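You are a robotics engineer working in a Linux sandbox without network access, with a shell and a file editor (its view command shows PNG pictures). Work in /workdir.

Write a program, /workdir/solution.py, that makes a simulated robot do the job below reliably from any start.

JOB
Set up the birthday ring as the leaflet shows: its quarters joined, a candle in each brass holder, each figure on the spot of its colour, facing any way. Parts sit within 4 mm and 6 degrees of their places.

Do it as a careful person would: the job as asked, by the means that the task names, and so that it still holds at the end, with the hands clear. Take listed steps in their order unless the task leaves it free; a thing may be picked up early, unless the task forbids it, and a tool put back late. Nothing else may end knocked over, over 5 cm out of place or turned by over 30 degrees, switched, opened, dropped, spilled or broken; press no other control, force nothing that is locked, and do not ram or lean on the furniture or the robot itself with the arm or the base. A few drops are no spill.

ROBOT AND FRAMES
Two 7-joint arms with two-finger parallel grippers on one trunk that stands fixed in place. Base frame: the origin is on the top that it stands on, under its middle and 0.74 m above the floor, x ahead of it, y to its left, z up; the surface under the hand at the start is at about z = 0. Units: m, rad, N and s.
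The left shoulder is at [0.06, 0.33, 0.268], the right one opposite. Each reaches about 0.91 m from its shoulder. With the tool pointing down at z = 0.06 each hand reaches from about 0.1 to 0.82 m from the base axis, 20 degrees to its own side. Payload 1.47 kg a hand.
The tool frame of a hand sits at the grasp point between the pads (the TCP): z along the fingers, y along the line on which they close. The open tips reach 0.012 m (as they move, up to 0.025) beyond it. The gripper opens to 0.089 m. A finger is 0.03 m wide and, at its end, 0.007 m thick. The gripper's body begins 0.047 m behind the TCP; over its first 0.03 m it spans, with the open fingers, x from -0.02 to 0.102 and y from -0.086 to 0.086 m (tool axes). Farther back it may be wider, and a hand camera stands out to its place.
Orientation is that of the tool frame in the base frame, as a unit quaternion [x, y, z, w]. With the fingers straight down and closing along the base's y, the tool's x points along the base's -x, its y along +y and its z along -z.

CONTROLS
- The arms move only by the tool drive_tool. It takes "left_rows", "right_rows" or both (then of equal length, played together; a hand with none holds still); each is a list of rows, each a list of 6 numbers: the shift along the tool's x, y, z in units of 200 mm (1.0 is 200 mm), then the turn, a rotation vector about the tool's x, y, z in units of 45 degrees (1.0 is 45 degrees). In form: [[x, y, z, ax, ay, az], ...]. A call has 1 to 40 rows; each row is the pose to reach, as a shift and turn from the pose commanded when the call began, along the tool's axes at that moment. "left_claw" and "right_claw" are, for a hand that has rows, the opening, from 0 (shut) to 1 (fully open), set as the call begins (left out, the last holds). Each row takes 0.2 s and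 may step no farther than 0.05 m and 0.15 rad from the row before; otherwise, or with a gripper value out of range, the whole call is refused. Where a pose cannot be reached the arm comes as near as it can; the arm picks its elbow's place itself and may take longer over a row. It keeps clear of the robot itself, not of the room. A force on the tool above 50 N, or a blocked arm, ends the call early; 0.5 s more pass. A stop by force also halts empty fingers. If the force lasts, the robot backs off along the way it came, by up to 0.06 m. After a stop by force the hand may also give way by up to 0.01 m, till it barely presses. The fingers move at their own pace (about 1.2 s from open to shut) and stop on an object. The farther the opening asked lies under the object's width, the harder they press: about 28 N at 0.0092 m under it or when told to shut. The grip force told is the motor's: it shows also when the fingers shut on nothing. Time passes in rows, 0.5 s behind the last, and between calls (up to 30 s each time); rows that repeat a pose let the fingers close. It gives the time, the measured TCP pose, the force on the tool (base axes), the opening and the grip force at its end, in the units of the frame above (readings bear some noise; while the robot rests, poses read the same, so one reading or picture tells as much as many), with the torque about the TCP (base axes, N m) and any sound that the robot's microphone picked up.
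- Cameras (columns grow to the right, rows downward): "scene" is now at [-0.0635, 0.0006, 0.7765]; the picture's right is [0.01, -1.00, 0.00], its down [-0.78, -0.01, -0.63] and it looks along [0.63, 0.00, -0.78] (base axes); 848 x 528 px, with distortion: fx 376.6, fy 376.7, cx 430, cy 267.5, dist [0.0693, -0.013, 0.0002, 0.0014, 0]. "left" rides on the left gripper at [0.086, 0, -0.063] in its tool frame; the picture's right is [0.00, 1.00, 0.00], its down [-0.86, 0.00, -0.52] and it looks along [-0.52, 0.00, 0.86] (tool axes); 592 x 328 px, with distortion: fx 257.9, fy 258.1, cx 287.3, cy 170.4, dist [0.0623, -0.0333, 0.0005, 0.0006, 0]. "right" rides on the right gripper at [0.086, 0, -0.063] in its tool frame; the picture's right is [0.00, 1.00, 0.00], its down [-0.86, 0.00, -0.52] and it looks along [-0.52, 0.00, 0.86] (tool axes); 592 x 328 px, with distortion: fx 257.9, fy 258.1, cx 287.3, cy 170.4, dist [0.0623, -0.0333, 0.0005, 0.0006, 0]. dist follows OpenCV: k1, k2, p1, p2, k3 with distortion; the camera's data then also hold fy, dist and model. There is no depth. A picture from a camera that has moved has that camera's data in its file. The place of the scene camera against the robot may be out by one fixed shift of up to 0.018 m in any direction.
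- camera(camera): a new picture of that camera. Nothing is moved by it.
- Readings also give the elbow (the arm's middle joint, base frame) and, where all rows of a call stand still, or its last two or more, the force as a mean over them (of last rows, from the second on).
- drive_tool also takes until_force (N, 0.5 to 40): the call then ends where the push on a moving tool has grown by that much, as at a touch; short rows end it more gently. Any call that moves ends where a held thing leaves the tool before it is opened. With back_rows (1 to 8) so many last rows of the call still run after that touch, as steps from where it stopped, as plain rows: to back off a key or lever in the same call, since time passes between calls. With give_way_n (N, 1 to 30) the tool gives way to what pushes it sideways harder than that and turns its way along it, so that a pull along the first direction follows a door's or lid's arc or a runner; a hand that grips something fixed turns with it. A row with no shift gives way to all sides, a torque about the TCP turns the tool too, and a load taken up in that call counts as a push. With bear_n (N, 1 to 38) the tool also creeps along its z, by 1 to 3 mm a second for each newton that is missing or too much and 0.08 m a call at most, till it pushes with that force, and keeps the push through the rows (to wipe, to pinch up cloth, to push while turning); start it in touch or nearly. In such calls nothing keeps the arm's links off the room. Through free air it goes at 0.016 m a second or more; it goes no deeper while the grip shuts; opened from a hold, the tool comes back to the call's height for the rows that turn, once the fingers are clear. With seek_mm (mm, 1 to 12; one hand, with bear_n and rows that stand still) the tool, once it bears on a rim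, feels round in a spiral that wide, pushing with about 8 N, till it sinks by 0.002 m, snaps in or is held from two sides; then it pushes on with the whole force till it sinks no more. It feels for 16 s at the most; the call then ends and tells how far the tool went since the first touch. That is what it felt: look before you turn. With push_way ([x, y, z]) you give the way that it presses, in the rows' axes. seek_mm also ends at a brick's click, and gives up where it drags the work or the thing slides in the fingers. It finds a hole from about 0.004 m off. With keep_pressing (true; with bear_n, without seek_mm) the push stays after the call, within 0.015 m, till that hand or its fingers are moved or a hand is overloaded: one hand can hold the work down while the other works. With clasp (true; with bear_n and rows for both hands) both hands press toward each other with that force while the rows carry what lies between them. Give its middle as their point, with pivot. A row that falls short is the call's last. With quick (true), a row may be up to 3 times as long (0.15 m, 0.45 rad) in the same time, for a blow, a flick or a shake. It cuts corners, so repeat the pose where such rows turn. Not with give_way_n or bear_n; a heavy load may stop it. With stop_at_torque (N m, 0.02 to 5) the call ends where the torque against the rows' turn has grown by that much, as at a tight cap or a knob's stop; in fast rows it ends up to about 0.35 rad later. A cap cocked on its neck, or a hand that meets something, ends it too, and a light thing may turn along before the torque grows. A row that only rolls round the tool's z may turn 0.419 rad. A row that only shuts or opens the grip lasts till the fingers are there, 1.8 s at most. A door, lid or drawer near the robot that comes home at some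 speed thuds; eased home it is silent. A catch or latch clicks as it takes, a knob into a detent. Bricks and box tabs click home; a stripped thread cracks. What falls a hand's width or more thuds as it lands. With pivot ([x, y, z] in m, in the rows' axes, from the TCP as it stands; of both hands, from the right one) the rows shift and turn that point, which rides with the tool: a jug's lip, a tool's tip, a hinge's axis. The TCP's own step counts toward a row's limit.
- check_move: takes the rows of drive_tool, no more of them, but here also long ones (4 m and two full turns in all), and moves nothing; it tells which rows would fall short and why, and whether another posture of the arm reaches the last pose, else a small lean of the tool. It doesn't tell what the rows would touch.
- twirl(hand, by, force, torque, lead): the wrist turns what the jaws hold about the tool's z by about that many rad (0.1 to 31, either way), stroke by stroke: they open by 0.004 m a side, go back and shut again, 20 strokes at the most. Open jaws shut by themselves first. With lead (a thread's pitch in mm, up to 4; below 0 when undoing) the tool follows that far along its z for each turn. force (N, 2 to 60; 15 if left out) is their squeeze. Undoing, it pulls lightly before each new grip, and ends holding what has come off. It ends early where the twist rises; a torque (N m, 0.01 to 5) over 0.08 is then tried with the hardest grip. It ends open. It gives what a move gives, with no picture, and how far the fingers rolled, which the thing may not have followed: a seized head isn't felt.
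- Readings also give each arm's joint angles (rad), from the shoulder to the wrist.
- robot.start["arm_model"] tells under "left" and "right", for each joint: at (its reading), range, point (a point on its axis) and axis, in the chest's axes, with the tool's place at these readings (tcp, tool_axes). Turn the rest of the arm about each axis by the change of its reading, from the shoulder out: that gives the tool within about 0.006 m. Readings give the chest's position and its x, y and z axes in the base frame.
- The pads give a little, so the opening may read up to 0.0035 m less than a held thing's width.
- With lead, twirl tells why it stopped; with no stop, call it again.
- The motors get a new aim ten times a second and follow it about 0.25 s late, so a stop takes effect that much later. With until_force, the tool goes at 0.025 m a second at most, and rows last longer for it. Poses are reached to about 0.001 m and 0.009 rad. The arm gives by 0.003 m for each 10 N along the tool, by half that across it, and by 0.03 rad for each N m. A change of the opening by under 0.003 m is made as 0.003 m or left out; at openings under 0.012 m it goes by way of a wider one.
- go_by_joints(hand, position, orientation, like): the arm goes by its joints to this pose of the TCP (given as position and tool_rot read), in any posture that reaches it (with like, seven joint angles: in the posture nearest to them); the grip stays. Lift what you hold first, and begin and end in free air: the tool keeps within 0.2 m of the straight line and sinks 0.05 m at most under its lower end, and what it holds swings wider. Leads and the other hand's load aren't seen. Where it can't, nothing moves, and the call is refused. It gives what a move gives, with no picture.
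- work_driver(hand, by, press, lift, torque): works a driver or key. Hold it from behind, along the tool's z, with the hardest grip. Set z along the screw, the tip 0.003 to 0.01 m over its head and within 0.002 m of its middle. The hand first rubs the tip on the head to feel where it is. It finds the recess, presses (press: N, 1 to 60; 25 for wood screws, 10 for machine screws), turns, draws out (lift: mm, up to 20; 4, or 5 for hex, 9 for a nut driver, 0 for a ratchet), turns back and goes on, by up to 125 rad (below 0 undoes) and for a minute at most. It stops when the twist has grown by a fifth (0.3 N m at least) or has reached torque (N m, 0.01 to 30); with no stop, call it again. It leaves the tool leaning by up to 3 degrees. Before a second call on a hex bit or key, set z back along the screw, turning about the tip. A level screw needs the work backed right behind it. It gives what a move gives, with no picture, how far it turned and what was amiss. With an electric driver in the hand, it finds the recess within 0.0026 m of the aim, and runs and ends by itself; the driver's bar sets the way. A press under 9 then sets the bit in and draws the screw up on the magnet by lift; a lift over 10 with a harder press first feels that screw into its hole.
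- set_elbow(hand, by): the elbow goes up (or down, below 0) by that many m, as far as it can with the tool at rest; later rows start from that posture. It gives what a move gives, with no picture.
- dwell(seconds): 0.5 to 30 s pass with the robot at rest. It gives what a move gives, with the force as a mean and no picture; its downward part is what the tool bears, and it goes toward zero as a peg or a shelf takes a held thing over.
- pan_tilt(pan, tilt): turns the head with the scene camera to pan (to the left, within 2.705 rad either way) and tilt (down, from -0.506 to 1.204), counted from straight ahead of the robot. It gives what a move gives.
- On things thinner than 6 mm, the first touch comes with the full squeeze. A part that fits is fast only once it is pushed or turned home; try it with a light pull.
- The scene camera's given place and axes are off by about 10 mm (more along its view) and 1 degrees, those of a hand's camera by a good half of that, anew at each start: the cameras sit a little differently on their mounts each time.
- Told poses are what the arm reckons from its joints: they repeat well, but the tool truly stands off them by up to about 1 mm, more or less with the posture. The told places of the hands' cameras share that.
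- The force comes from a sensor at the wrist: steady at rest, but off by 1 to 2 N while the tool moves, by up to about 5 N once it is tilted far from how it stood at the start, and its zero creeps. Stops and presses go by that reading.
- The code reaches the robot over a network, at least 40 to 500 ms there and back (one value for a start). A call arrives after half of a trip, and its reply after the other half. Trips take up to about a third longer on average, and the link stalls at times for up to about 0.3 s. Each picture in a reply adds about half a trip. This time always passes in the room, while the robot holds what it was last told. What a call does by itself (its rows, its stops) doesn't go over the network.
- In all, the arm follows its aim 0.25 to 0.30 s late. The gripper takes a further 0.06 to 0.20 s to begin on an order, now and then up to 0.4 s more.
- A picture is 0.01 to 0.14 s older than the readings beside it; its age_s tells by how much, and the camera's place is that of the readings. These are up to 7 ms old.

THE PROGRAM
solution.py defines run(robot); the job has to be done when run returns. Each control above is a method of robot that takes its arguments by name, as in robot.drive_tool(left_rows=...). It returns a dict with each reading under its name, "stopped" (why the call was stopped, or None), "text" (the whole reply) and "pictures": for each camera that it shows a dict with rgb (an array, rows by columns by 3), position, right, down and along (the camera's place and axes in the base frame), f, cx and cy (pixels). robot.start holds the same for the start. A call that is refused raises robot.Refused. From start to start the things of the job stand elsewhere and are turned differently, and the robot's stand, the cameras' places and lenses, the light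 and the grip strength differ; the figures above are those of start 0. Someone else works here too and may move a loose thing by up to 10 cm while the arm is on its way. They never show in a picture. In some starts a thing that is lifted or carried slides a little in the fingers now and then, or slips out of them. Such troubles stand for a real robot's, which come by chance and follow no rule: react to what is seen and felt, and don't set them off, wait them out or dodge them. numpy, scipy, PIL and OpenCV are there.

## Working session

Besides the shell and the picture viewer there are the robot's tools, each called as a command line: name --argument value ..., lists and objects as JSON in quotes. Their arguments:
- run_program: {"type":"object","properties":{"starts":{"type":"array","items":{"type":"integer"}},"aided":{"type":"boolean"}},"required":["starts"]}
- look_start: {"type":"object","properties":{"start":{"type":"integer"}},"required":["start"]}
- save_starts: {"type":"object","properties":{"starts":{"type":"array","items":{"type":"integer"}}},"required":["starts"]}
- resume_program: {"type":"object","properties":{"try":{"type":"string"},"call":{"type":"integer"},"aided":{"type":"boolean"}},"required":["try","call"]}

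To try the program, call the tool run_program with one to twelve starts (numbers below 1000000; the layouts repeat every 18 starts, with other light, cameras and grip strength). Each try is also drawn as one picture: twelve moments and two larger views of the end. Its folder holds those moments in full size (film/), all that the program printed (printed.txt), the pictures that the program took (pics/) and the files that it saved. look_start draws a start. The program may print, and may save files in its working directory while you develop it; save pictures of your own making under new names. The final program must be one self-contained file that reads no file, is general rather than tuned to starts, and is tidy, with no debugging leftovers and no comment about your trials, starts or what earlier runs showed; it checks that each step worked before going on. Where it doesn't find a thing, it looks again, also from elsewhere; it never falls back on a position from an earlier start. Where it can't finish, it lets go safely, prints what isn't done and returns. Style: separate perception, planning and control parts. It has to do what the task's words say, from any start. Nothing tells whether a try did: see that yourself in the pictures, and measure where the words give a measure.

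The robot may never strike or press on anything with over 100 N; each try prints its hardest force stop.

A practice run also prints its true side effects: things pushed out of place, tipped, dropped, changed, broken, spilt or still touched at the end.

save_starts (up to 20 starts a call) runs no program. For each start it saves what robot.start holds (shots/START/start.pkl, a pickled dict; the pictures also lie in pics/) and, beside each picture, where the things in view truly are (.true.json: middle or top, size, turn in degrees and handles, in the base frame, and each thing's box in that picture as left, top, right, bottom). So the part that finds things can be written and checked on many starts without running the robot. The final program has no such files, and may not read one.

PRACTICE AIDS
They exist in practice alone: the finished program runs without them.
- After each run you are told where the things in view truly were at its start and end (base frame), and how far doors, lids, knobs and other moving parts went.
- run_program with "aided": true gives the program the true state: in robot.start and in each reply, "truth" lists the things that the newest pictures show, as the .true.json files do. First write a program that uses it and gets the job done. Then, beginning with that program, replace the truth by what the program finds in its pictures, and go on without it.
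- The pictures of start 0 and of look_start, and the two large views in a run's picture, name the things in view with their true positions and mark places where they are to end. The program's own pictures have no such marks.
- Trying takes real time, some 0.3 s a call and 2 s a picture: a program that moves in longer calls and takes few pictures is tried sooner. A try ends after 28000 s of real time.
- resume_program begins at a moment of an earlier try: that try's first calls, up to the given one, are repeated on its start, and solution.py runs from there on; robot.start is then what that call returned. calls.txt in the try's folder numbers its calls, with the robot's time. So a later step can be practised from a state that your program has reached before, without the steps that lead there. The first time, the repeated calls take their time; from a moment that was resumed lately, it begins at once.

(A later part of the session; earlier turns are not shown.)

```bash
cd /workdir && ls -la . src && wc -l src/*.py && cat build.py rec.py t_all.sh t_find.py
```

```text
.:
total 412
drwxr-xr-x  9 agent agent   4096 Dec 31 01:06 .
drwxr-xr-x 22 root  root    4096 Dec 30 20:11 ..
drwxr-xr-x  4 agent agent   4096 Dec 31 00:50 bak
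-rw-r--r--  1 agent agent   2017 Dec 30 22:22 boot.py
-rw-r--r--  1 agent agent    679 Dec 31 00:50 build.py
-rw-r--r--  1 agent agent    293 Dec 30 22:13 cal0.pkl
-rw-r--r--  1 agent agent   2386 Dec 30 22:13 cal0.py
-rw-r--r--  1 agent agent    293 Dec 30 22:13 cal1.pkl
-rw-r--r--  1 agent agent   1253 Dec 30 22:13 cal1.py
-rw-r--r--  1 agent agent  13885 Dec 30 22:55 cals.pkl
-rw-r--r--  1 agent agent 112416 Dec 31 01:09 core.py
-rw-r--r--  1 agent agent   1298 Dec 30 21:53 dev.py
-rw-r--r--  1 agent agent   8495 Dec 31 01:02 dv.py
-rw-r--r--  1 agent agent   1220 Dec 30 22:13 meas.py
-rw-r--r--  1 agent agent    601 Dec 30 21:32 mont.py
drwxr-xr-x  2 agent agent   4096 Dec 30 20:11 pics
-rw-r--r--  1 agent agent    903 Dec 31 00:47 pv.py
-rw-r--r--  1 agent agent   6440 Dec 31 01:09 rec.py
-rw-r--r--  1 agent agent   1495 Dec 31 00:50 replay.py
-rw-r--r--  1 agent agent   2428 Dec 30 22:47 run_survey.py
drwxr-xr-x 29 agent agent   4096 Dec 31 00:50 runs
drwxr-xr-x 20 agent agent   4096 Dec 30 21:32 shots
-rw-r--r--  1 agent agent 118856 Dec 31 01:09 solution.py
drwxr-xr-x  2 agent agent   4096 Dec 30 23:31 src
drwxr-xr-x  3 agent agent   4096 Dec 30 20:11 start0
-rw-r--r--  1 agent agent    172 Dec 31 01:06 sub.py
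-rw-r--r--  1 agent agent   1177 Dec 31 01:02 t1.py
-rw-r--r--  1 agent agent    815 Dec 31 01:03 t2.py
-rw-r--r--  1 agent agent   1136 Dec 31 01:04 t3.py
-rw-r--r--  1 agent agent   2277 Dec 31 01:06 t4.py
-rw-r--r--  1 agent agent    311 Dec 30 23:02 t_all.sh
-rw-r--r--  1 agent agent   1196 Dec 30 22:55 t_cal.py
-rw-r--r--  1 agent agent   1175 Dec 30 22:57 t_find.py
-rw-r--r--  1 agent agent    870 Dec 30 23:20 t_leaf.py
-rw-r--r--  1 agent agent   1825 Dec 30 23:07 t_model.py
-rw-r--r--  1 agent agent   3037 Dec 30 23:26 t_plan.py
-rw-r--r--  1 agent agent    241 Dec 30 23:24 t_planall.sh
-rw-r--r--  1 agent agent   2167 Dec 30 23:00 train.py
-rw-r--r--  1 agent agent   1473 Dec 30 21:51 util.py
drwxr-xr-x  2 agent agent   4096 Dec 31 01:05 v
-rw-r--r--  1 agent agent   2689 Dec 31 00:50 x_ins.py

src:
total 140
drwxr-xr-x 2 agent agent  4096 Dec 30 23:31 .
drwxr-xr-x 9 agent agent  4096 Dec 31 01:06 ..
-rw-r--r-- 1 agent agent   700 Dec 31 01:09 a_head.py
-rw-r--r-- 1 agent agent 22626 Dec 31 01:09 b_geom.py
-rw-r--r-- 1 agent agent  2680 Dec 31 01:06 c_colours.py
-rw-r--r-- 1 agent agent 15159 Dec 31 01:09 d_view.py
-rw-r--r-- 1 agent agent  8019 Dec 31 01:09 e_search.py
-rw-r--r-- 1 agent agent  8683 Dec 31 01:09 f_scene.py
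-rw-r--r-- 1 agent agent  3539 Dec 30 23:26 g_grasp.py
-rw-r--r-- 1 agent agent  9249 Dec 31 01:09 h_space.py
-rw-r--r-- 1 agent agent 15260 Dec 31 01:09 i_plan.py
-rw-r--r-- 1 agent agent  5808 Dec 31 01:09 k_arm.py
-rw-r--r-- 1 agent agent  6517 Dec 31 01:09 l_look.py
-rw-r--r-- 1 agent agent  7545 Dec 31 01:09 m_handle.py
-rw-r--r-- 1 agent agent  6631 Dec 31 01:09 n_job.py
    22 src/a_head.py
   498 src/b_geom.py
    46 src/c_colours.py
   309 src/d_view.py
   140 src/e_search.py
   161 src/f_scene.py
    79 src/g_grasp.py
   190 src/h_space.py
   285 src/i_plan.py
   139 src/k_arm.py
   125 src/l_look.py
   158 src/m_handle.py
   150 src/n_job.py
  2302 total
"""python build.py [extra.py ...] [RUN:CALL] : concatenates src/*.py (and extras; RUN:CALL embeds a snapshot to resume from)"""
import sys,glob,pickle,base64
core=''.join(open(f).read() for f in sorted(glob.glob('/workdir/src/*.py')))
open('/workdir/core.py','w').write(core)
extra=''
for a in sys.argv[1:]:
    if ':' in a:
        run,call=a.split(':'); snaps=pickle.load(open(f'/workdir/runs/{run}/snaps.pkl','rb'))
        snap=[s for s in snaps if s['call']==int(call)][0]
        extra+=f"import base64\n_STATE = _pickle.loads(base64.b64decode({base64.b64encode(pickle.dumps(snap))!r}))\n"
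    else: extra+=open(a).read()
open('/workdir/solution.py','w').write(core+extra)


# ---- development instrumentation ----
import time as _time, pickle as _pickle, traceback as _tb
np.set_printoptions(precision=4, suppress=True, linewidth=200)
_STATE = None
def _strip(r): return dict(r, pictures={c: {k: v for k, v in p.items() if k != 'rgb'} for c, p in r.get('pictures', {}).items()})
def _snap(job):
    sc = job.scene
    return dict(call=len(_R.log) - 1, start=_strip(_R.start), site=job.planner.site, things=[(t.T, t.placed) for t in (*sc.furniture.values(), *sc.parts)],
                arms=[(a.parked, a.told_aim, a.camera.correction, a.camera.offset, a.camera.gain, a.camera.mount) for a in job.pilot.arms])
def _restore(job):
    sc = job.scene; job.planner.site = _STATE['site']
    for t, row in zip((*sc.furniture.values(), *sc.parts), _STATE['things']): t.T, t.placed = row
    for a, row in zip(job.pilot.arms, _STATE['arms']):
        a.parked, a.told_aim, a.camera.correction, a.camera.offset, a.camera.gain, m = row; a.camera.mounts = [m] * 30; a.look()
class Recorder:
    def __init__(s, robot):
        s.robot, s.start, s.Refused, s.snaps, s.first = robot, robot.start, robot.Refused, [], 0
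        if _STATE:
            s.start = dict(_STATE['start'], **robot.dwell(seconds=0.5)); s.first = _STATE['call'] + 1
        s.log = [None] * s.first + [('start', {}, _strip(s.start))]
    def __getattr__(s, name):
        def call(**kw):
            try:
                r = getattr(s.robot, name)(**kw)
            except s.Refused as e:
                s.log.append((name, kw, str(e))); raise
            s.log.append((name, kw, _strip(r)))
            t = r.get('text', '')
            if name != 'camera':
                odd = [l for l in t.split('\n') if not l.startswith(('time', 'left', 'right', 'chest', 'head')) and 'as much as was asked' not in l and 'since the first touch' not in l]
                if odd: _p('    !!', ' | '.join(odd)[:400])
            return r
        return call
    def save(s):
        _pickle.dump(s.log, open('rec.pkl', 'wb')); _pickle.dump(s.snaps, open('snaps.pkl', 'wb'))
_R = None
def _p(*a): print(f'[{len(_R.log) - 1}]', *a)
def _d(T):
    az, le = azimuth_and_lean(T); return f'{T[:3,3].round(3)} az{az/DEG:.0f} lean{np.linalg.norm(le)/DEG:.0f}'
def _m(v): return '(' + ' '.join(f'{x:.1f}' for x in v) + ')'
def _delta(A, B, p):
    D = B @ inverse(A); return _m((apply(D, p) - p) * 1000) + _m(rotation_vector(D[:3, :3]) / DEG)
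def _wrap(owner, name):
    def deco(f):
        old = owner[name] if isinstance(owner, dict) else getattr(owner, name)
        static = not isinstance(owner, dict) and isinstance(owner.__dict__[name], staticmethod)
        new = lambda *a, **k: f(old, *a, **k)
        if isinstance(owner, dict): owner[name] = new
        else: setattr(owner, name, staticmethod(new) if static else new)
    return deco
@_wrap(Job, 'build')
def _(old, job):
    if _STATE: job.lookout.first_survey = lambda: _restore(job)
    old(job)
@_wrap(Job, 'attempt')
def _(old, job, m):
    _R.snaps.append(_snap(job))
    a = m.arm; e = a.read('elbow') - a.kinematics.shoulder; h = a.kinematics.heading(a.T[:3, 3])
    _p(f'MOVE {m.part.kind} {a.side[0]} c{m.cost:.1f} (g{m.grasp.cost:.1f} p{m.pick.cost:.1f} r{m.release.cost:.1f}) w{m.grasp.width*1000:.0f} {_d(m.pick.way[0])} -> {_d(m.release.way[0])}', 'FINAL' if m.seat.final else f'tilt{tilt_of(m.seat.T)/DEG:.0f}', f't={max(x.reading["time_s"] for x in job.pilot.arms):.0f}')
    old(job, m)
    if m.seat.final and m.part.T is not None and all(h.T is not None for h in m.seat.hosts): _p('    misfit', _m(np.array(m.seat.misfit(m.part)) * (1000, 1000, 1 / DEG)))
@_wrap(Scene, 'refit')
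def _(old, sc, part, views, wanted):
    T, mid = part.T, part.middle; old(sc, part, views, wanted)
    if part.T is None: _p('    refit', part.kind, 'LOST')
    elif part.T is T: wanted and _p('    refit', part.kind, 'unseen')
    elif wanted or difference(T, part.T, mid)[0] > 0.002: _p('    refit', part.kind, _delta(T, part.T, mid), f'{agreement(views, part.shape, part.T, sc.known([part])):.2f}')
@_wrap(Scene, 'update')
def _(old, sc, *a):
    g = old(sc, *a)
    if g: _p('    gone', [(p.kind, p.last_seen.round(3)) for p in g])
    return g
@_wrap(Arm, 'straighten')
def _(old, a):
    def off(): e = a.read('elbow') - a.kinematics.shoulder; h = a.kinematics.heading(a.T[:3, 3]); return 1000 * (e[1] * np.cos(h) - e[0] * np.sin(h))
    o, t, T = off(), a.reading['time_s'], a.T; old(a)
    if a.reading['time_s'] > t: _p(f'    elbow {o:.0f} -> {off():.0f} {a.reading["time_s"] - t:.1f}s', _delta(T, a.T, T[:3, 3]))
@_wrap(Arm, 'press')
def _(old, a, rows, **k):
    T = a.T; old(a, rows, **k); _p('    press', *k, _m((a.T - T)[:3, 3] @ np.c_[T[:3, 0], T[:3, 1], UP] * 1000), f'{difference(T, a.T, UP)[1]/DEG:.1f}deg F{_m(a.read("ft_force"))}')
@_wrap(Job, 'inspect')
def _(old, job):
    _p('INSPECT'); old(job); sc = job.scene
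    _p('    ring', ' '.join(p.kind[:4] + _m(min((np.array(s.misfit(p)) * (1000, 1000, 1 / DEG) for s in seats_for(sc, p, job.planner.site)), key=lambda m: m[0], default=())) for p in sc.parts if p.T is not None and p.placed))
@_wrap(Scene, 'find')
def _(old, sc, views, things, *a):
    t = _time.time(); old(sc, views, things, *a)
    _p(f'FIND {len(views)} views {_time.time()-t:.0f}s', ' '.join(f'{p.kind}:{p.score:.2f}' + (f'@{p.middle.round(3)}/{tilt_of(p.T)/DEG:.0f}' if p.T is not None and len(things) < 8 else '') for p in things if p.score < 0.72 or len(things) < 8))
@_wrap(globals(), 'fit_held')
def _(old, view, shape, held, trust, occ):
    r = old(view, shape, held, trust, occ)
    _p('    held', None if r is None else _delta(held, r, np.array([0, 0, .018])) + f' {agreement([view], shape, view.tool @ r, occ):.2f}')
    return r
@_wrap(Handler, '_lower')
def _(old, arm, seat, tool, attempt):
    h = old(arm, seat, tool, attempt)
    _p(f'    lower {h*1000:.1f} of {seat.depth*1000:.0f} gap {arm.gap} off', _m((arm.T - tool)[:3, 3] @ tool[:3, :2] * 1000))
    return h
@_wrap(Arm, 'look')
def _(old, arm):
    v = old(arm); v.index = len(_R.log) - 1; v.aim = arm.aim; _VIEWS.append(v); return v
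_VIEWS = []
_run = run
def run(robot):
    global _R
    _R = Recorder(robot); t = _time.time()
    try: _run(_R)
    except Exception: print(_tb.format_exc())
    finally:
        print(f'{len(_R.log)} calls, {len(_VIEWS)} pictures, {_time.time()-t:.0f}s real, cpu {_time.process_time():.0f}s')
        if not getattr(type(robot), 'replay', False): _R.save()
export OMP_NUM_THREADS=1 OPENBLAS_NUM_THREADS=1
(python t_find.py 0 1 2 3 4 5 6 7 8 >v/o1.txt & python t_find.py 9 10 11 12 13 14 15 16 17 > v/o2.txt; wait); cat v/o1.txt v/o2.txt | awk '/table/{printf "%s %s ",$1,$3; for(i=8;i<=NF;i++){split($i,a,":"); if(a[2]!=""&&a[2]<0.74) printf "%s ",$i}; next} {print}'
from dv import *
def check(sc,s):
    bad=[]; err=[]
    for k,t in truth(s):
        c=[p for p in sc.parts if p.kind==k and p.T is not None]
        if not c: bad.append(f'{k} missing'); continue
        p=min(c,key=lambda p:np.linalg.norm(centre(k,p.T)-t['centre'])); e=(centre(k,p.T)-t['centre'])*1000; dt=tilt_of(p.T)/DEG-t['tilt']
        err.append(e)
        if np.abs(e).max()>3.2 or abs(dt)>5: bad.append(f'{k} {e.round(1)} tilt {tilt_of(p.T)/DEG:.0f}/{t["tilt"]} ({p.score:.2f})')
    return bad
if __name__=='__main__':
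  for s in map(int,sys.argv[1:]):
    V=cal_views(s); sc=Scene(); t=time.time()
    W=[V[i] for i in (0,1,2,8,9,10,11,12,13,19,20,21,22,23,24,25)]
    sc.find_table(W); t1=time.time()-t
    sc.find(W,[sc.furniture[n] for n in FURNITURE[2:]]+sc.parts)
    print(s,f'{t1:.1f} {time.time()-t:.0f}s','table',sc.furniture['table'].T[:2,3],round(yaw_of(sc.furniture['table'].T)/DEG,1),' '.join(f'{p.kind[:5]}:{p.score:.2f}' for p in [sc.furniture[n] for n in FURNITURE[2:]]+sc.parts))
    print('   ',check(sc,s))
    pickle.dump([(p.kind,p.T,getattr(p,'score',1)) for p in [*sc.furniture.values(),*sc.parts]],open(f'/workdir/v/scene{s}.pkl','wb'))
```

```bash
cd /workdir && cat src/a_head.py src/b_geom.py
```

```text
"""Sets up the wooden birthday ring in the order of its leaflet.

The file has five parts: geometry (models of the parts and of the robot),
perception (colours, pose fitting, search), planning (grasps, free space, the
ring's site), control (guarded moves, pick, insert) and the job itself.
Lengths are in metres and angles in radians, but outlines are given in mm.
"""
import itertools
from dataclasses import dataclass, field
from functools import lru_cache

import cv2
import numpy as np
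from scipy import ndimage
from scipy.spatial import ConvexHull
from scipy.spatial.distance import cdist
from scipy.spatial.transform import Rotation

MM = 1e-3
DEG = np.pi / 180
UP = np.array([0.0, 0.0, 1.0])


# =============================================================================
# Geometry: poses
# =============================================================================

def rotation(vector):
    """Rotation matrix of a rotation vector."""
    return cv2.Rodrigues(np.asarray(vector, float))[0]


def rotation_vector(matrix):
    return Rotation.from_matrix(matrix).as_rotvec()


def rot_x(angle):
    return rotation([angle, 0, 0])


def rot_y(angle):
    return rotation([0, angle, 0])


def rot_z(angle):
    return rotation([0, 0, angle])


def pose(position=(0, 0, 0), axes=None):
    """A 4 x 4 pose from a position and a rotation matrix."""
    result = np.eye(4)
    result[:3, 3] = position
    if axes is not None:
        result[:3, :3] = axes
    return result


def inverse(T):
    return pose(-T[:3, :3].T @ T[:3, 3], T[:3, :3].T)


def apply(T, points):
    return np.asarray(points) @ T[:3, :3].T + T[:3, 3]


def shifted(T, shift):
    return pose(T[:3, 3] + shift, T[:3, :3])


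def turned(T, vector, about):
    """The pose turned by a rotation vector about a point."""
    turn = rotation(vector)
    return pose(about + turn @ (T[:3, 3] - about), turn @ T[:3, :3])


def unit(vector):
    vector = np.asarray(vector, float)
    return vector / (np.linalg.norm(vector, axis=-1, keepdims=True) + 1e-12)


def wrap(angle):
    return (angle + np.pi) % (2 * np.pi) - np.pi


def swing(start, end):
    """The shortest rotation vector that takes one direction to another."""
    axis = np.cross(start, end)
    if np.linalg.norm(axis) < 1e-9 and np.dot(start, end) < 0:
        return np.pi * unit(np.cross(start, [0.6, 0.8, 0.1]))
    return unit(axis) * np.arctan2(np.linalg.norm(axis), np.dot(start, end))


def difference(first, second, point):
    """How far a point moves, and by what angle, between two poses of one thing."""
    motion = second @ inverse(first)
    return np.linalg.norm(apply(motion, point) - point), np.linalg.norm(rotation_vector(motion[:3, :3]))


def tilt_of(T):
    """The angle between a part's axis and the vertical."""
    return np.arccos(np.clip(T[2, 2], -1, 1))


def yaw_of(T):
    return np.arctan2(T[1, 0], T[0, 0])


def polar(radius, angle):
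    return np.array([radius * np.cos(angle), radius * np.sin(angle), 0.0])


def tool_axes(azimuth, lean=(0, 0, 0)):
    """Fingers down and the camera towards the azimuth, then leant by a level rotation vector."""
    return rotation(lean) @ rot_z(azimuth) @ np.diag([1.0, -1.0, -1.0])


def azimuth_and_lean(T):
    """The inverse of tool_axes."""
    lean = swing(-UP, T[:3, 2])
    return yaw_of(rotation(-lean) @ T[:3, :3]), lean


def righted(T):
    """The pose turned upright about its origin."""
    return turned(T, swing(T[:3, 2], UP), T[:3, 3])


SPINS = np.array([pose(axes=rot_z(degrees * DEG)) for degrees in range(0, 360, 15)])


# =============================================================================
# Geometry: shapes as unions of convex solids
# =============================================================================

MATERIALS = ("red", "green", "blue", "yellow", "orange", "pink", "purple", "white", "brass",
             "bore", "wax", "brown", "wood", "board", "table", "floor", "black", "hole")
MATERIAL = {name: index for index, name in enumerate(MATERIALS)}


class Shape:
    """Convex solids, each given as (material, corners in mm), with samples of edges and faces."""

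    def __init__(self, solids, spacing=1.5 * MM, sidedness=1):
        self.sidedness = sidedness
        hulls = [ConvexHull(np.array(corners, float) * MM) for _, corners in solids]
        planes = [np.unique(hull.equations.round(7), axis=0) for hull in hulls]
        self.materials = np.array([MATERIAL[material] for material, _ in solids])
        self.planes = np.concatenate(planes)
        self.first_plane = np.cumsum([0] + [len(block) for block in planes[:-1]])
        self.solid_corners = [hull.points[hull.vertices] for hull in hulls]
        self.corners = np.concatenate(self.solid_corners)
        self.middle = (self.corners.min(0) + self.corners.max(0)) / 2
        self.half_size = self.corners.max(0) - self.middle
        self.radius = np.linalg.norm(self.corners - self.middle, axis=1).max()
        self._sample_edges(hulls, spacing)
        self._sample_faces(hulls, 2 * spacing)
        outline = np.concatenate([self.corners, self.edge_points])
        cells = np.floor(outline / min(2 * spacing, 5 * MM))
        self.probes = outline[np.unique(cells, axis=0, return_index=True)[1]]

    def _sample_edges(self, hulls, spacing):
        rows = []
        for index, hull in enumerate(hulls):
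            normals = hull.equations[:, :3]
            for face, side in itertools.product(range(len(normals)), range(3)):
                other = hull.neighbors[face, side]
                if other < face or normals[face] @ normals[other] > 0.9999:
                    continue
                a, b = hull.points[np.delete(hull.simplices[face], side)]
                count = max(1, round(np.linalg.norm(b - a) / spacing))
                for share in (np.arange(count) + 0.5) / count:
                    rows.append([*(a + share * (b - a)), *unit(b - a),
                                 *normals[face], *normals[other], index])
        rows = np.array(rows)
        points, first, second = rows[:, :3], rows[:, 6:9], rows[:, 9:12]
        material = self.materials[rows[:, 12].astype(int)]
        seam = np.zeros(len(rows), bool)
        for probe in (points + 2e-5 * (first - second), points + 2e-5 * (second - first)):
            seam |= ((self.solid_distances(probe) < 0)
                     & (self.materials == material[:, None])).any(1)
        self.edge_points, self.edge_tangents = points[~seam], rows[~seam, 3:6]
        self.edge_normals = first[~seam], second[~seam]
        self.edge_materials = material[~seam]

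    def _sample_faces(self, hulls, spacing):
        corners = np.concatenate([hull.points[hull.simplices] for hull in hulls])
        normals = np.concatenate([hull.equations[:, :3] for hull in hulls])
        materials = np.repeat(self.materials, [len(hull.simplices) for hull in hulls])
        sides = corners[:, 1:] - corners[:, :1]
        areas = np.cumsum(np.linalg.norm(np.cross(sides[:, 0], sides[:, 1]), axis=1) / 2)
        steps = np.arange(0.5, areas[-1] / spacing ** 2)
        face = np.searchsorted(areas, steps * spacing ** 2)
        shares = np.outer(steps, [0.754877666, 0.569840291]) % 1
        shares = np.where(shares.sum(1, keepdims=True) > 1, 1 - shares, shares)
        points = corners[face, 0] + np.einsum("nk,nkd->nd", shares, sides[face])
        bare = self.solid_distances(points + 2e-5 * normals[face]).min(1) > 0
        self.face_points, self.face_normals = points[bare], normals[face][bare]
        self.face_materials = materials[face][bare]

    def solid_distances(self, points):
        """For each point and solid a lower bound of their distance, negative inside."""
        heights = points @ self.planes[:, :3].T + self.planes[:, 3]
        return np.maximum.reduceat(heights, self.first_plane, axis=1)

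    def distance(self, points, far=0.03):
        """A lower bound of the distance to the nearest point, up to far."""
        points = points[(np.abs(points - self.middle) < self.half_size + far).all(1)]
        return min(far, self.solid_distances(points).min()) if len(points) else far

    def cast(self, origin, directions):
        """For rays in the shape's frame: where each enters (inf if it misses) and the material."""
        slope = (directions @ self.planes[:, :3].T).astype(np.float32)
        height = (self.planes[:, :3] @ origin + self.planes[:, 3]).astype(np.float32)
        slope[slope == 0] = 1e-12
        reach = -height / slope
        enter = np.maximum.reduceat(np.where(slope < 0, reach, 0), self.first_plane, axis=1)
        leave = np.minimum.reduceat(np.where(slope > 0, reach, np.inf), self.first_plane, axis=1)
        enter[enter >= leave] = np.inf
        depth = enter.min(1)
        return depth, np.where(np.isfinite(depth), self.materials[enter.argmin(1)], -1)


def circle(radius, middle=(0, 0), count=24):
    angles = np.arange(count) * 2 * np.pi / count
    return np.c_[np.cos(angles), np.sin(angles)] * radius + middle


def prism(outline, low, high):
    return [(x, y, z) for x, y in outline for z in (low, high)]


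def box(xs, ys, zs):
    return list(itertools.product(xs, ys, zs))


def cutout(outline):
    """A piece of a figure: an outline in x and z, as thick as the figures are."""
    return [(x, y, z) for x, z in outline for y in (-6, 6)]


def taper(low, low_half_width, high, high_half_width):
    return cutout([(-low_half_width, low), (low_half_width, low),
                   (-high_half_width, high), (high_half_width, high)])


# =============================================================================
# Geometry: the parts of the birthday ring
# =============================================================================

RING_INNER, RING_MIDDLE, RING_OUTER = 85.6 * MM, 110 * MM, 134.4 * MM
RING_HEIGHT = 20 * MM
PEG_LENGTH = 14 * MM
HOLDER_HEIGHT = 29 * MM
CANDLE_SEAT = 15 * MM
FIGURE_THICKNESS = 12 * MM

# Each quarter's place in the ring, and the spots beside its tenon and beside its socket.
QUARTERS = {"blue": (0, "green", "white"), "red": (90 * DEG, "yellow", "pink"),
            "green": (-90 * DEG, "orange", "blue"), "yellow": (180 * DEG, "purple", "red")}
# The colour of each figure's spot, in the order of the leaflet.
FIGURES = {"star": "yellow", "boat": "blue", "tree": "green", "lighthouse": "white",
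           "house": "purple", "four": "red", "heart": "pink", "fish": "orange"}

FURNITURE = ("table", "counter", "leaflet", "peg board", "quarter board")
# The floors of the holes in each kind of thing that has any.
HOLES = {"peg board": np.array(box((-111, -37, 37, 111), (-93, -31, 31, 93), (6,))) * MM,
         "holder": np.array([CANDLE_SEAT * UP]),
         **dict.fromkeys(QUARTERS, np.array([polar(RING_MIDDLE, degrees * DEG) for degrees in (-30, 30, 0)])
                         + (RING_HEIGHT - PEG_LENGTH) * UP)}


def quarter_solids(colour):
    """A quarter about the ring's centre, with x through its middle and the tenon at -45 degrees."""
    def arc(radius, degrees):
        return polar(radius / MM, degrees * DEG)[:2]

    def at_end(degrees, outline):
        return [rot_z(degrees * DEG)[:2, :2] @ point for point in outline]

    inner, outer = RING_INNER / MM, RING_OUTER / MM
    bounds = np.linspace(-41, 37, 17)
    slices = [[arc(RING_INNER, degrees), arc(RING_OUTER, degrees)] for degrees in bounds]
    outlines = [first + second for first, second in zip(slices, slices[1:])]
    socket_floor = at_end(45, [(inner - 0.9, -12.3), (outer - 0.5, -12.3)])
    outlines += [
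        slices[0] + at_end(-45, [(inner, 0.6), (outer, 0.6)]),
        at_end(-45, [(103.6, 0.6), (116.4, 0.6), (119.3, -10.7), (100.7, -10.7)]),
        slices[-1] + socket_floor,
        socket_floor[:1] + at_end(45, [(inner, -0.6), (102.4, -0.6), (99.3, -12.3)]),
        socket_floor[1:] + at_end(45, [(outer, -0.6), (117.6, -0.6), (120.7, -12.3)])]
    solids = [(colour, prism(outline, 0, 20)) for outline in outlines]
    for degrees, spot in zip((-30, 30), QUARTERS[colour][1:]):
        solids.append((spot, prism(circle(17, arc(RING_MIDDLE, degrees), 40), 20, 20.05)))
    for degrees in (-30, 0, 30):
        solids.append(("hole", prism(circle(9, arc(RING_MIDDLE, degrees)), 19, 20.1)))
    return solids


def figure_solids(name):
    """A figure over the foot of its peg, with x along its width."""
    def star_point(angle):
        corners = [(0, 0), (8.6, -36 * DEG), (20.6, 0), (8.6, 36 * DEG)]
        return cutout([polar(radius, angle + off)[:2] + (0, 45.5) for radius, off in corners])

    def heart_half(side):
        return cutout([*circle(10.5, (8.3 * side, 50)), (0, 25.2)])

    def stem(colour, height):
        return colour, box((-4, 4), (-5.9, 5.9), (17, height))

    bodies = {
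        "star": [stem("blue", 38)] + [("yellow", star_point((90 + 72 * k) * DEG)) for k in range(5)],
        "boat": [("blue", taper(17, 12, 29, 20)), ("brown", taper(29, 2, 71, 2)),
                 ("red", cutout([(-2, 32), (-17, 32), (-2, 63)])),
                 ("white", cutout([(2, 32), (19, 32), (2, 69)]))],
        "tree": [stem("brown", 27), ("green", taper(27, 18.6, 46, 7)),
                 ("green", taper(46, 13.4, 71, 0))],
        "lighthouse": [("white", taper(17, 12, 32, 9.6)), ("red", taper(32, 9.6, 44, 8.3)),
                       ("white", taper(44, 8.3, 58, 6.8)), ("yellow", taper(58, 5, 66, 5)),
                       ("black", taper(66, 8, 75, 0))],
        "house": [("purple", taper(17, 14, 43, 14)), ("white", taper(43, 18.4, 61, 0))],
        "four": [("red", box((-9.8, -0.8), (-6, 6), (17, 71))), ("red", taper(31, 18, 39, 18)),
                 ("red", cutout([(-0.8, 71), (-0.8, 56.5), (10, 39), (18, 39)]))],
        "heart": [stem("green", 31), ("pink", heart_half(-1)), ("pink", heart_half(1))],
        "fish": [stem("blue", 31), ("orange", cutout(circle((14.7, 12), (-5.3, 41)))),
                 ("orange", cutout([(7, 41), (20, 29.5), (20, 52.5)]))]}
    return [("wood", prism(circle(7.3), 0, 14)), ("wood", prism(circle(11), 14, 17))] + bodies[name]


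def round_solids(name):
    """A holder or a candle over its foot."""
    if name == "holder":
        return [("brass", prism(circle(7.3), 0, 14)), ("brass", prism(circle(10.5), 14, 29)),
                ("bore", prism(circle(7.1), 29, 29.05))]
    return [("wax", prism(circle(6), 0, 80) + prism(circle(4.6), 80, 85.5)
             + prism(circle(1.5), 80, 90))]


def furniture_solids(name):
    """The boards about their middles, the leaflet over its foot, the rest about the table's far left corner."""
    return {
        "table": [("table", box((-900, 0), (-860, 0), (-0.3, 0)))],
        "counter": [("white", box((-900, -171), (25, 500), (-100, 145))),
                    ("white", box((-900, -152), (7, 500), (145, 170))),
                    ("black", box((-900, -152), (75, 500), (170, 600)))],
        "leaflet": [("white", [(x, y, z) for x, z in ((0, 0), (-150, 270), (-150, 0)) for y in (-215, 215)])],
        "quarter board": [("board", box((-149, 149), (-114, 114), (0, 9)))],
        "peg board": [("board", box((-139, 139), (-118, 118), (0, 20)))]
        + [("hole", prism(circle(8, hole / MM, 12), 19, 20.1)) for hole in HOLES["peg board"][:, :2]]}[name]


@lru_cache(maxsize=None)
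def shape_of(kind):
    if kind in FURNITURE:
        return Shape(furniture_solids(kind), 4 * MM if "board" in kind else 10 * MM)
    if kind in QUARTERS:
        return Shape(quarter_solids(kind), 2 * MM)
    return Shape(figure_solids(kind)) if kind in FIGURES else Shape(round_solids(kind), sidedness=0)


@dataclass(eq=False)
class Part:
    """A part of the set: its kind, its pose (None while it is lost) and whether it is in place."""
    kind: str
    T: np.ndarray = None
    placed: bool = False
    last_seen: np.ndarray = None

    def forget(self):
        self.last_seen, self.T, self.placed = self.middle, None, False

    @property
    def shape(self):
        return shape_of(self.kind)

    @property
    def middle(self):
        return apply(self.T, self.shape.middle)

    @property
    def upright(self):
        return tilt_of(self.T) < 20 * DEG


# =============================================================================
# Geometry: the robot
# =============================================================================

MAX_GAP = 0.0888
PAD_HALF_WIDTH = 15.5 * MM
CAMERA_PLACE = np.array([0.086, 0, -0.063])


def fingertip_reach(gap):
    """How far the fingertips lie beyond the TCP; the linkage swings them out as they close."""
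    return 0.012 + 0.055 * (np.sqrt(1 - ((gap / 2 - 0.009) / 0.055) ** 2) - 0.764)


@lru_cache(maxsize=None)
def hand_shape(gap_mm, fingers_only=False):
    """The gripper, its camera and the flange in the tool frame, at an opening in whole mm."""
    tip, half = fingertip_reach(gap_mm * MM) / MM, gap_mm / 2
    solids = []
    for side in (-1, 1):
        def slab(half_width, outline):
            return [(x, side * y, z) for x in (-half_width, half_width) for y, z in outline]

        pad = [(half, tip - 39), (half + 7, tip - 39), (half, tip - 2), (half + 7, tip - 2)]
        solids += [slab(15.5, pad) + slab(13.5, [(half, tip), (half + 7, tip)]),
                   slab(8.5, [(half + y, tip - z) for y in (7, 13.5) for z in (8, 42)]),
                   slab(15, [(half + 1, tip - 39), (half + 16, tip - 39), (half + 18, tip - 46),
                             (min(half + 20, 45), -50), (min(half + 2, 30), -50)])]
        if not fingers_only:
            elbow = min(half + 51, half * 0.75 + 55)
            solids.append(slab(10, [(half + 16, tip - 42), (half + 33, tip - 58), (half + 10, -50),
                                    (elbow, -37 - 0.013 * half ** 2), (elbow, -48 - 0.011 * half ** 2),
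                                    (50, -62 - 0.55 * half)]))
    if not fingers_only:
        def section(back, front, half_width, z):
            return [(x, y * side, z) for side in (-1, 1) for x, y in (
                (back, half_width - 14), (back + 10, half_width),
                (front - 10, half_width), (front, half_width - 14))]

        solids += [section(-22, 30, 47, -46) + section(-25, 33, 54, -56)
                   + section(-33, 36, 52, -105) + section(-39, 39, 45, -152),
                   box((-61, -25), (-18, 18), (-121, -81)),
                   [(x, y, z) for x, z in ((71, -78), (90, -99), (112, -86), (100, -64), (86, -66))
                    for y in (-16, 16)],
                   [(x, y, z) for x, z in ((35, -127), (35, -112), (80, -82), (86, -94))
                    for y in (-7, 7)],
                   prism(circle(41, count=12), -200, -150), box((-12, 12), (-55, 55), (-177, -152))]
    return Shape([("black", corners) for corners in solids], 5 * MM)


class Kinematics:
    """One arm's joints, from the model that the robot tells."""

    def __init__(self, model, chest):
        self.zero = np.array(model["at"])
        self.limits = np.array(model["range"])
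        self.points = np.array(model["point"]) + chest
        self.axes = unit(model["axis"])
        self.tool = pose(np.array(model["tcp"]) + chest,
                         Rotation.from_matrix(np.array(model["tool_axes"]).T).as_matrix())
        self.shoulder, self.sense = self.points[0], np.sign(self.axes[0, 2])

    def forward(self, joints):
        """The tool's pose, and a point on each joint's axis and that axis."""
        turn, shift = np.eye(3), np.zeros(3)
        points, axes = np.empty((7, 3)), np.empty((7, 3))
        for index, change in enumerate(joints - self.zero):
            points[index], axes[index] = turn @ self.points[index] + shift, turn @ self.axes[index]
            turn = turn @ rotation(self.axes[index] * change)
            shift = points[index] - turn @ self.points[index]
        return pose(shift, turn) @ self.tool, points, axes

    def heading(self, position):
        return np.arctan2(*(position - self.shoulder)[1::-1])

    def solve(self, T, joints, swivel=1.0):
        """The nearest joints that reach a pose, as the arm picks them, or None; swivel weighs the upper arm's roll."""
        joints = np.array(joints, float)
        for _ in range(30):
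            reached, points, axes = self.forward(joints)
            turn = cv2.Rodrigues(T[:3, :3] @ reached[:3, :3].T)[0].ravel()
            error = np.r_[T[:3, 3] - reached[:3, 3], 0.3 * turn]
            if np.abs(error).max() < 3e-4:
                return joints
            jacobian = np.c_[np.cross(axes, reached[:3, 3] - points), 0.3 * axes].T
            jacobian[:, 2] *= swivel
            step = jacobian.T @ np.linalg.solve(jacobian @ jacobian.T + 2e-4 * np.eye(6), error)
            step[2] *= swivel
            joints += step * min(1, 0.5 / np.abs(step).max())
        return None

    def posture(self, T):
        """The plain, elbow-up joints for a pose, or None where they come near a limit."""
        heading = self.heading(T[:3, 3])
        azimuth, lean = azimuth_and_lean(T)
        roll = wrap(azimuth - heading)
        joints = np.array([self.sense * heading, 0.3, 0, 1.9, 0, 0.95, -self.sense * roll])
        steps = 1 + int(np.linalg.norm(lean) / (20 * DEG))
        for share in np.arange(1, steps + 1) / steps:
            axes = tool_axes(azimuth, share * lean)
            # The wrist's place is kept while the tool is leant, so that no step is out of reach.
            position = T[:3, 3] + 0.25 * (axes[:, 2] - T[:3, 2])
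            joints = self.solve(pose(position, axes), joints, 0.3)
            if joints is None:
                return None
        return joints if self.at_ease(joints, 0.25) else None

    def at_ease(self, joints, margin):
        """Whether all joints keep this far from their limits and the elbow from being stretched."""
        room = np.minimum(joints - self.limits[:, 0], self.limits[:, 1] - joints)
        return room.min() > margin and joints[3] > 0.4 + margin

    def links(self, joints):
        """Points along the middle of the upper arm, and of the forearm and the wrist."""
        tool, points, _ = self.forward(joints)
        flange = apply(tool, (0, 0, -0.21))
        return np.linspace(points[1], points[3], 12), np.concatenate([
            np.linspace(points[3], points[5], 8), np.linspace(points[5], flange, 3)])

    def line(self, start, end, joints=None, step=0.04, turn=0.13):
        """Poses along a straight line; the tool rolls the way that keeps its joint in range."""
        (first, first_lean), (last, last_lean) = azimuth_and_lean(start), azimuth_and_lean(end)
        first = wrap(first - self.heading(start[:3, 3]))
        last = wrap(last - self.heading(end[:3, 3]))
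        if joints is not None:
            first = wrap(first + self.sense * joints[6]) - self.sense * joints[6]
        shift = end[:3, 3] - start[:3, 3]
        angle = (abs(last - first + self.heading(end[:3, 3]) - self.heading(start[:3, 3]))
                 + np.linalg.norm(last_lean - first_lean))
        count = 1 + int(max(np.linalg.norm(shift) / step, angle / turn))
        poses = []
        for share in np.arange(1, count + 1) / count:
            position = start[:3, 3] + share * shift
            azimuth = self.heading(position) + first + share * (last - first)
            poses.append(pose(position, tool_axes(azimuth, first_lean + share * (last_lean - first_lean))))
        return poses
```

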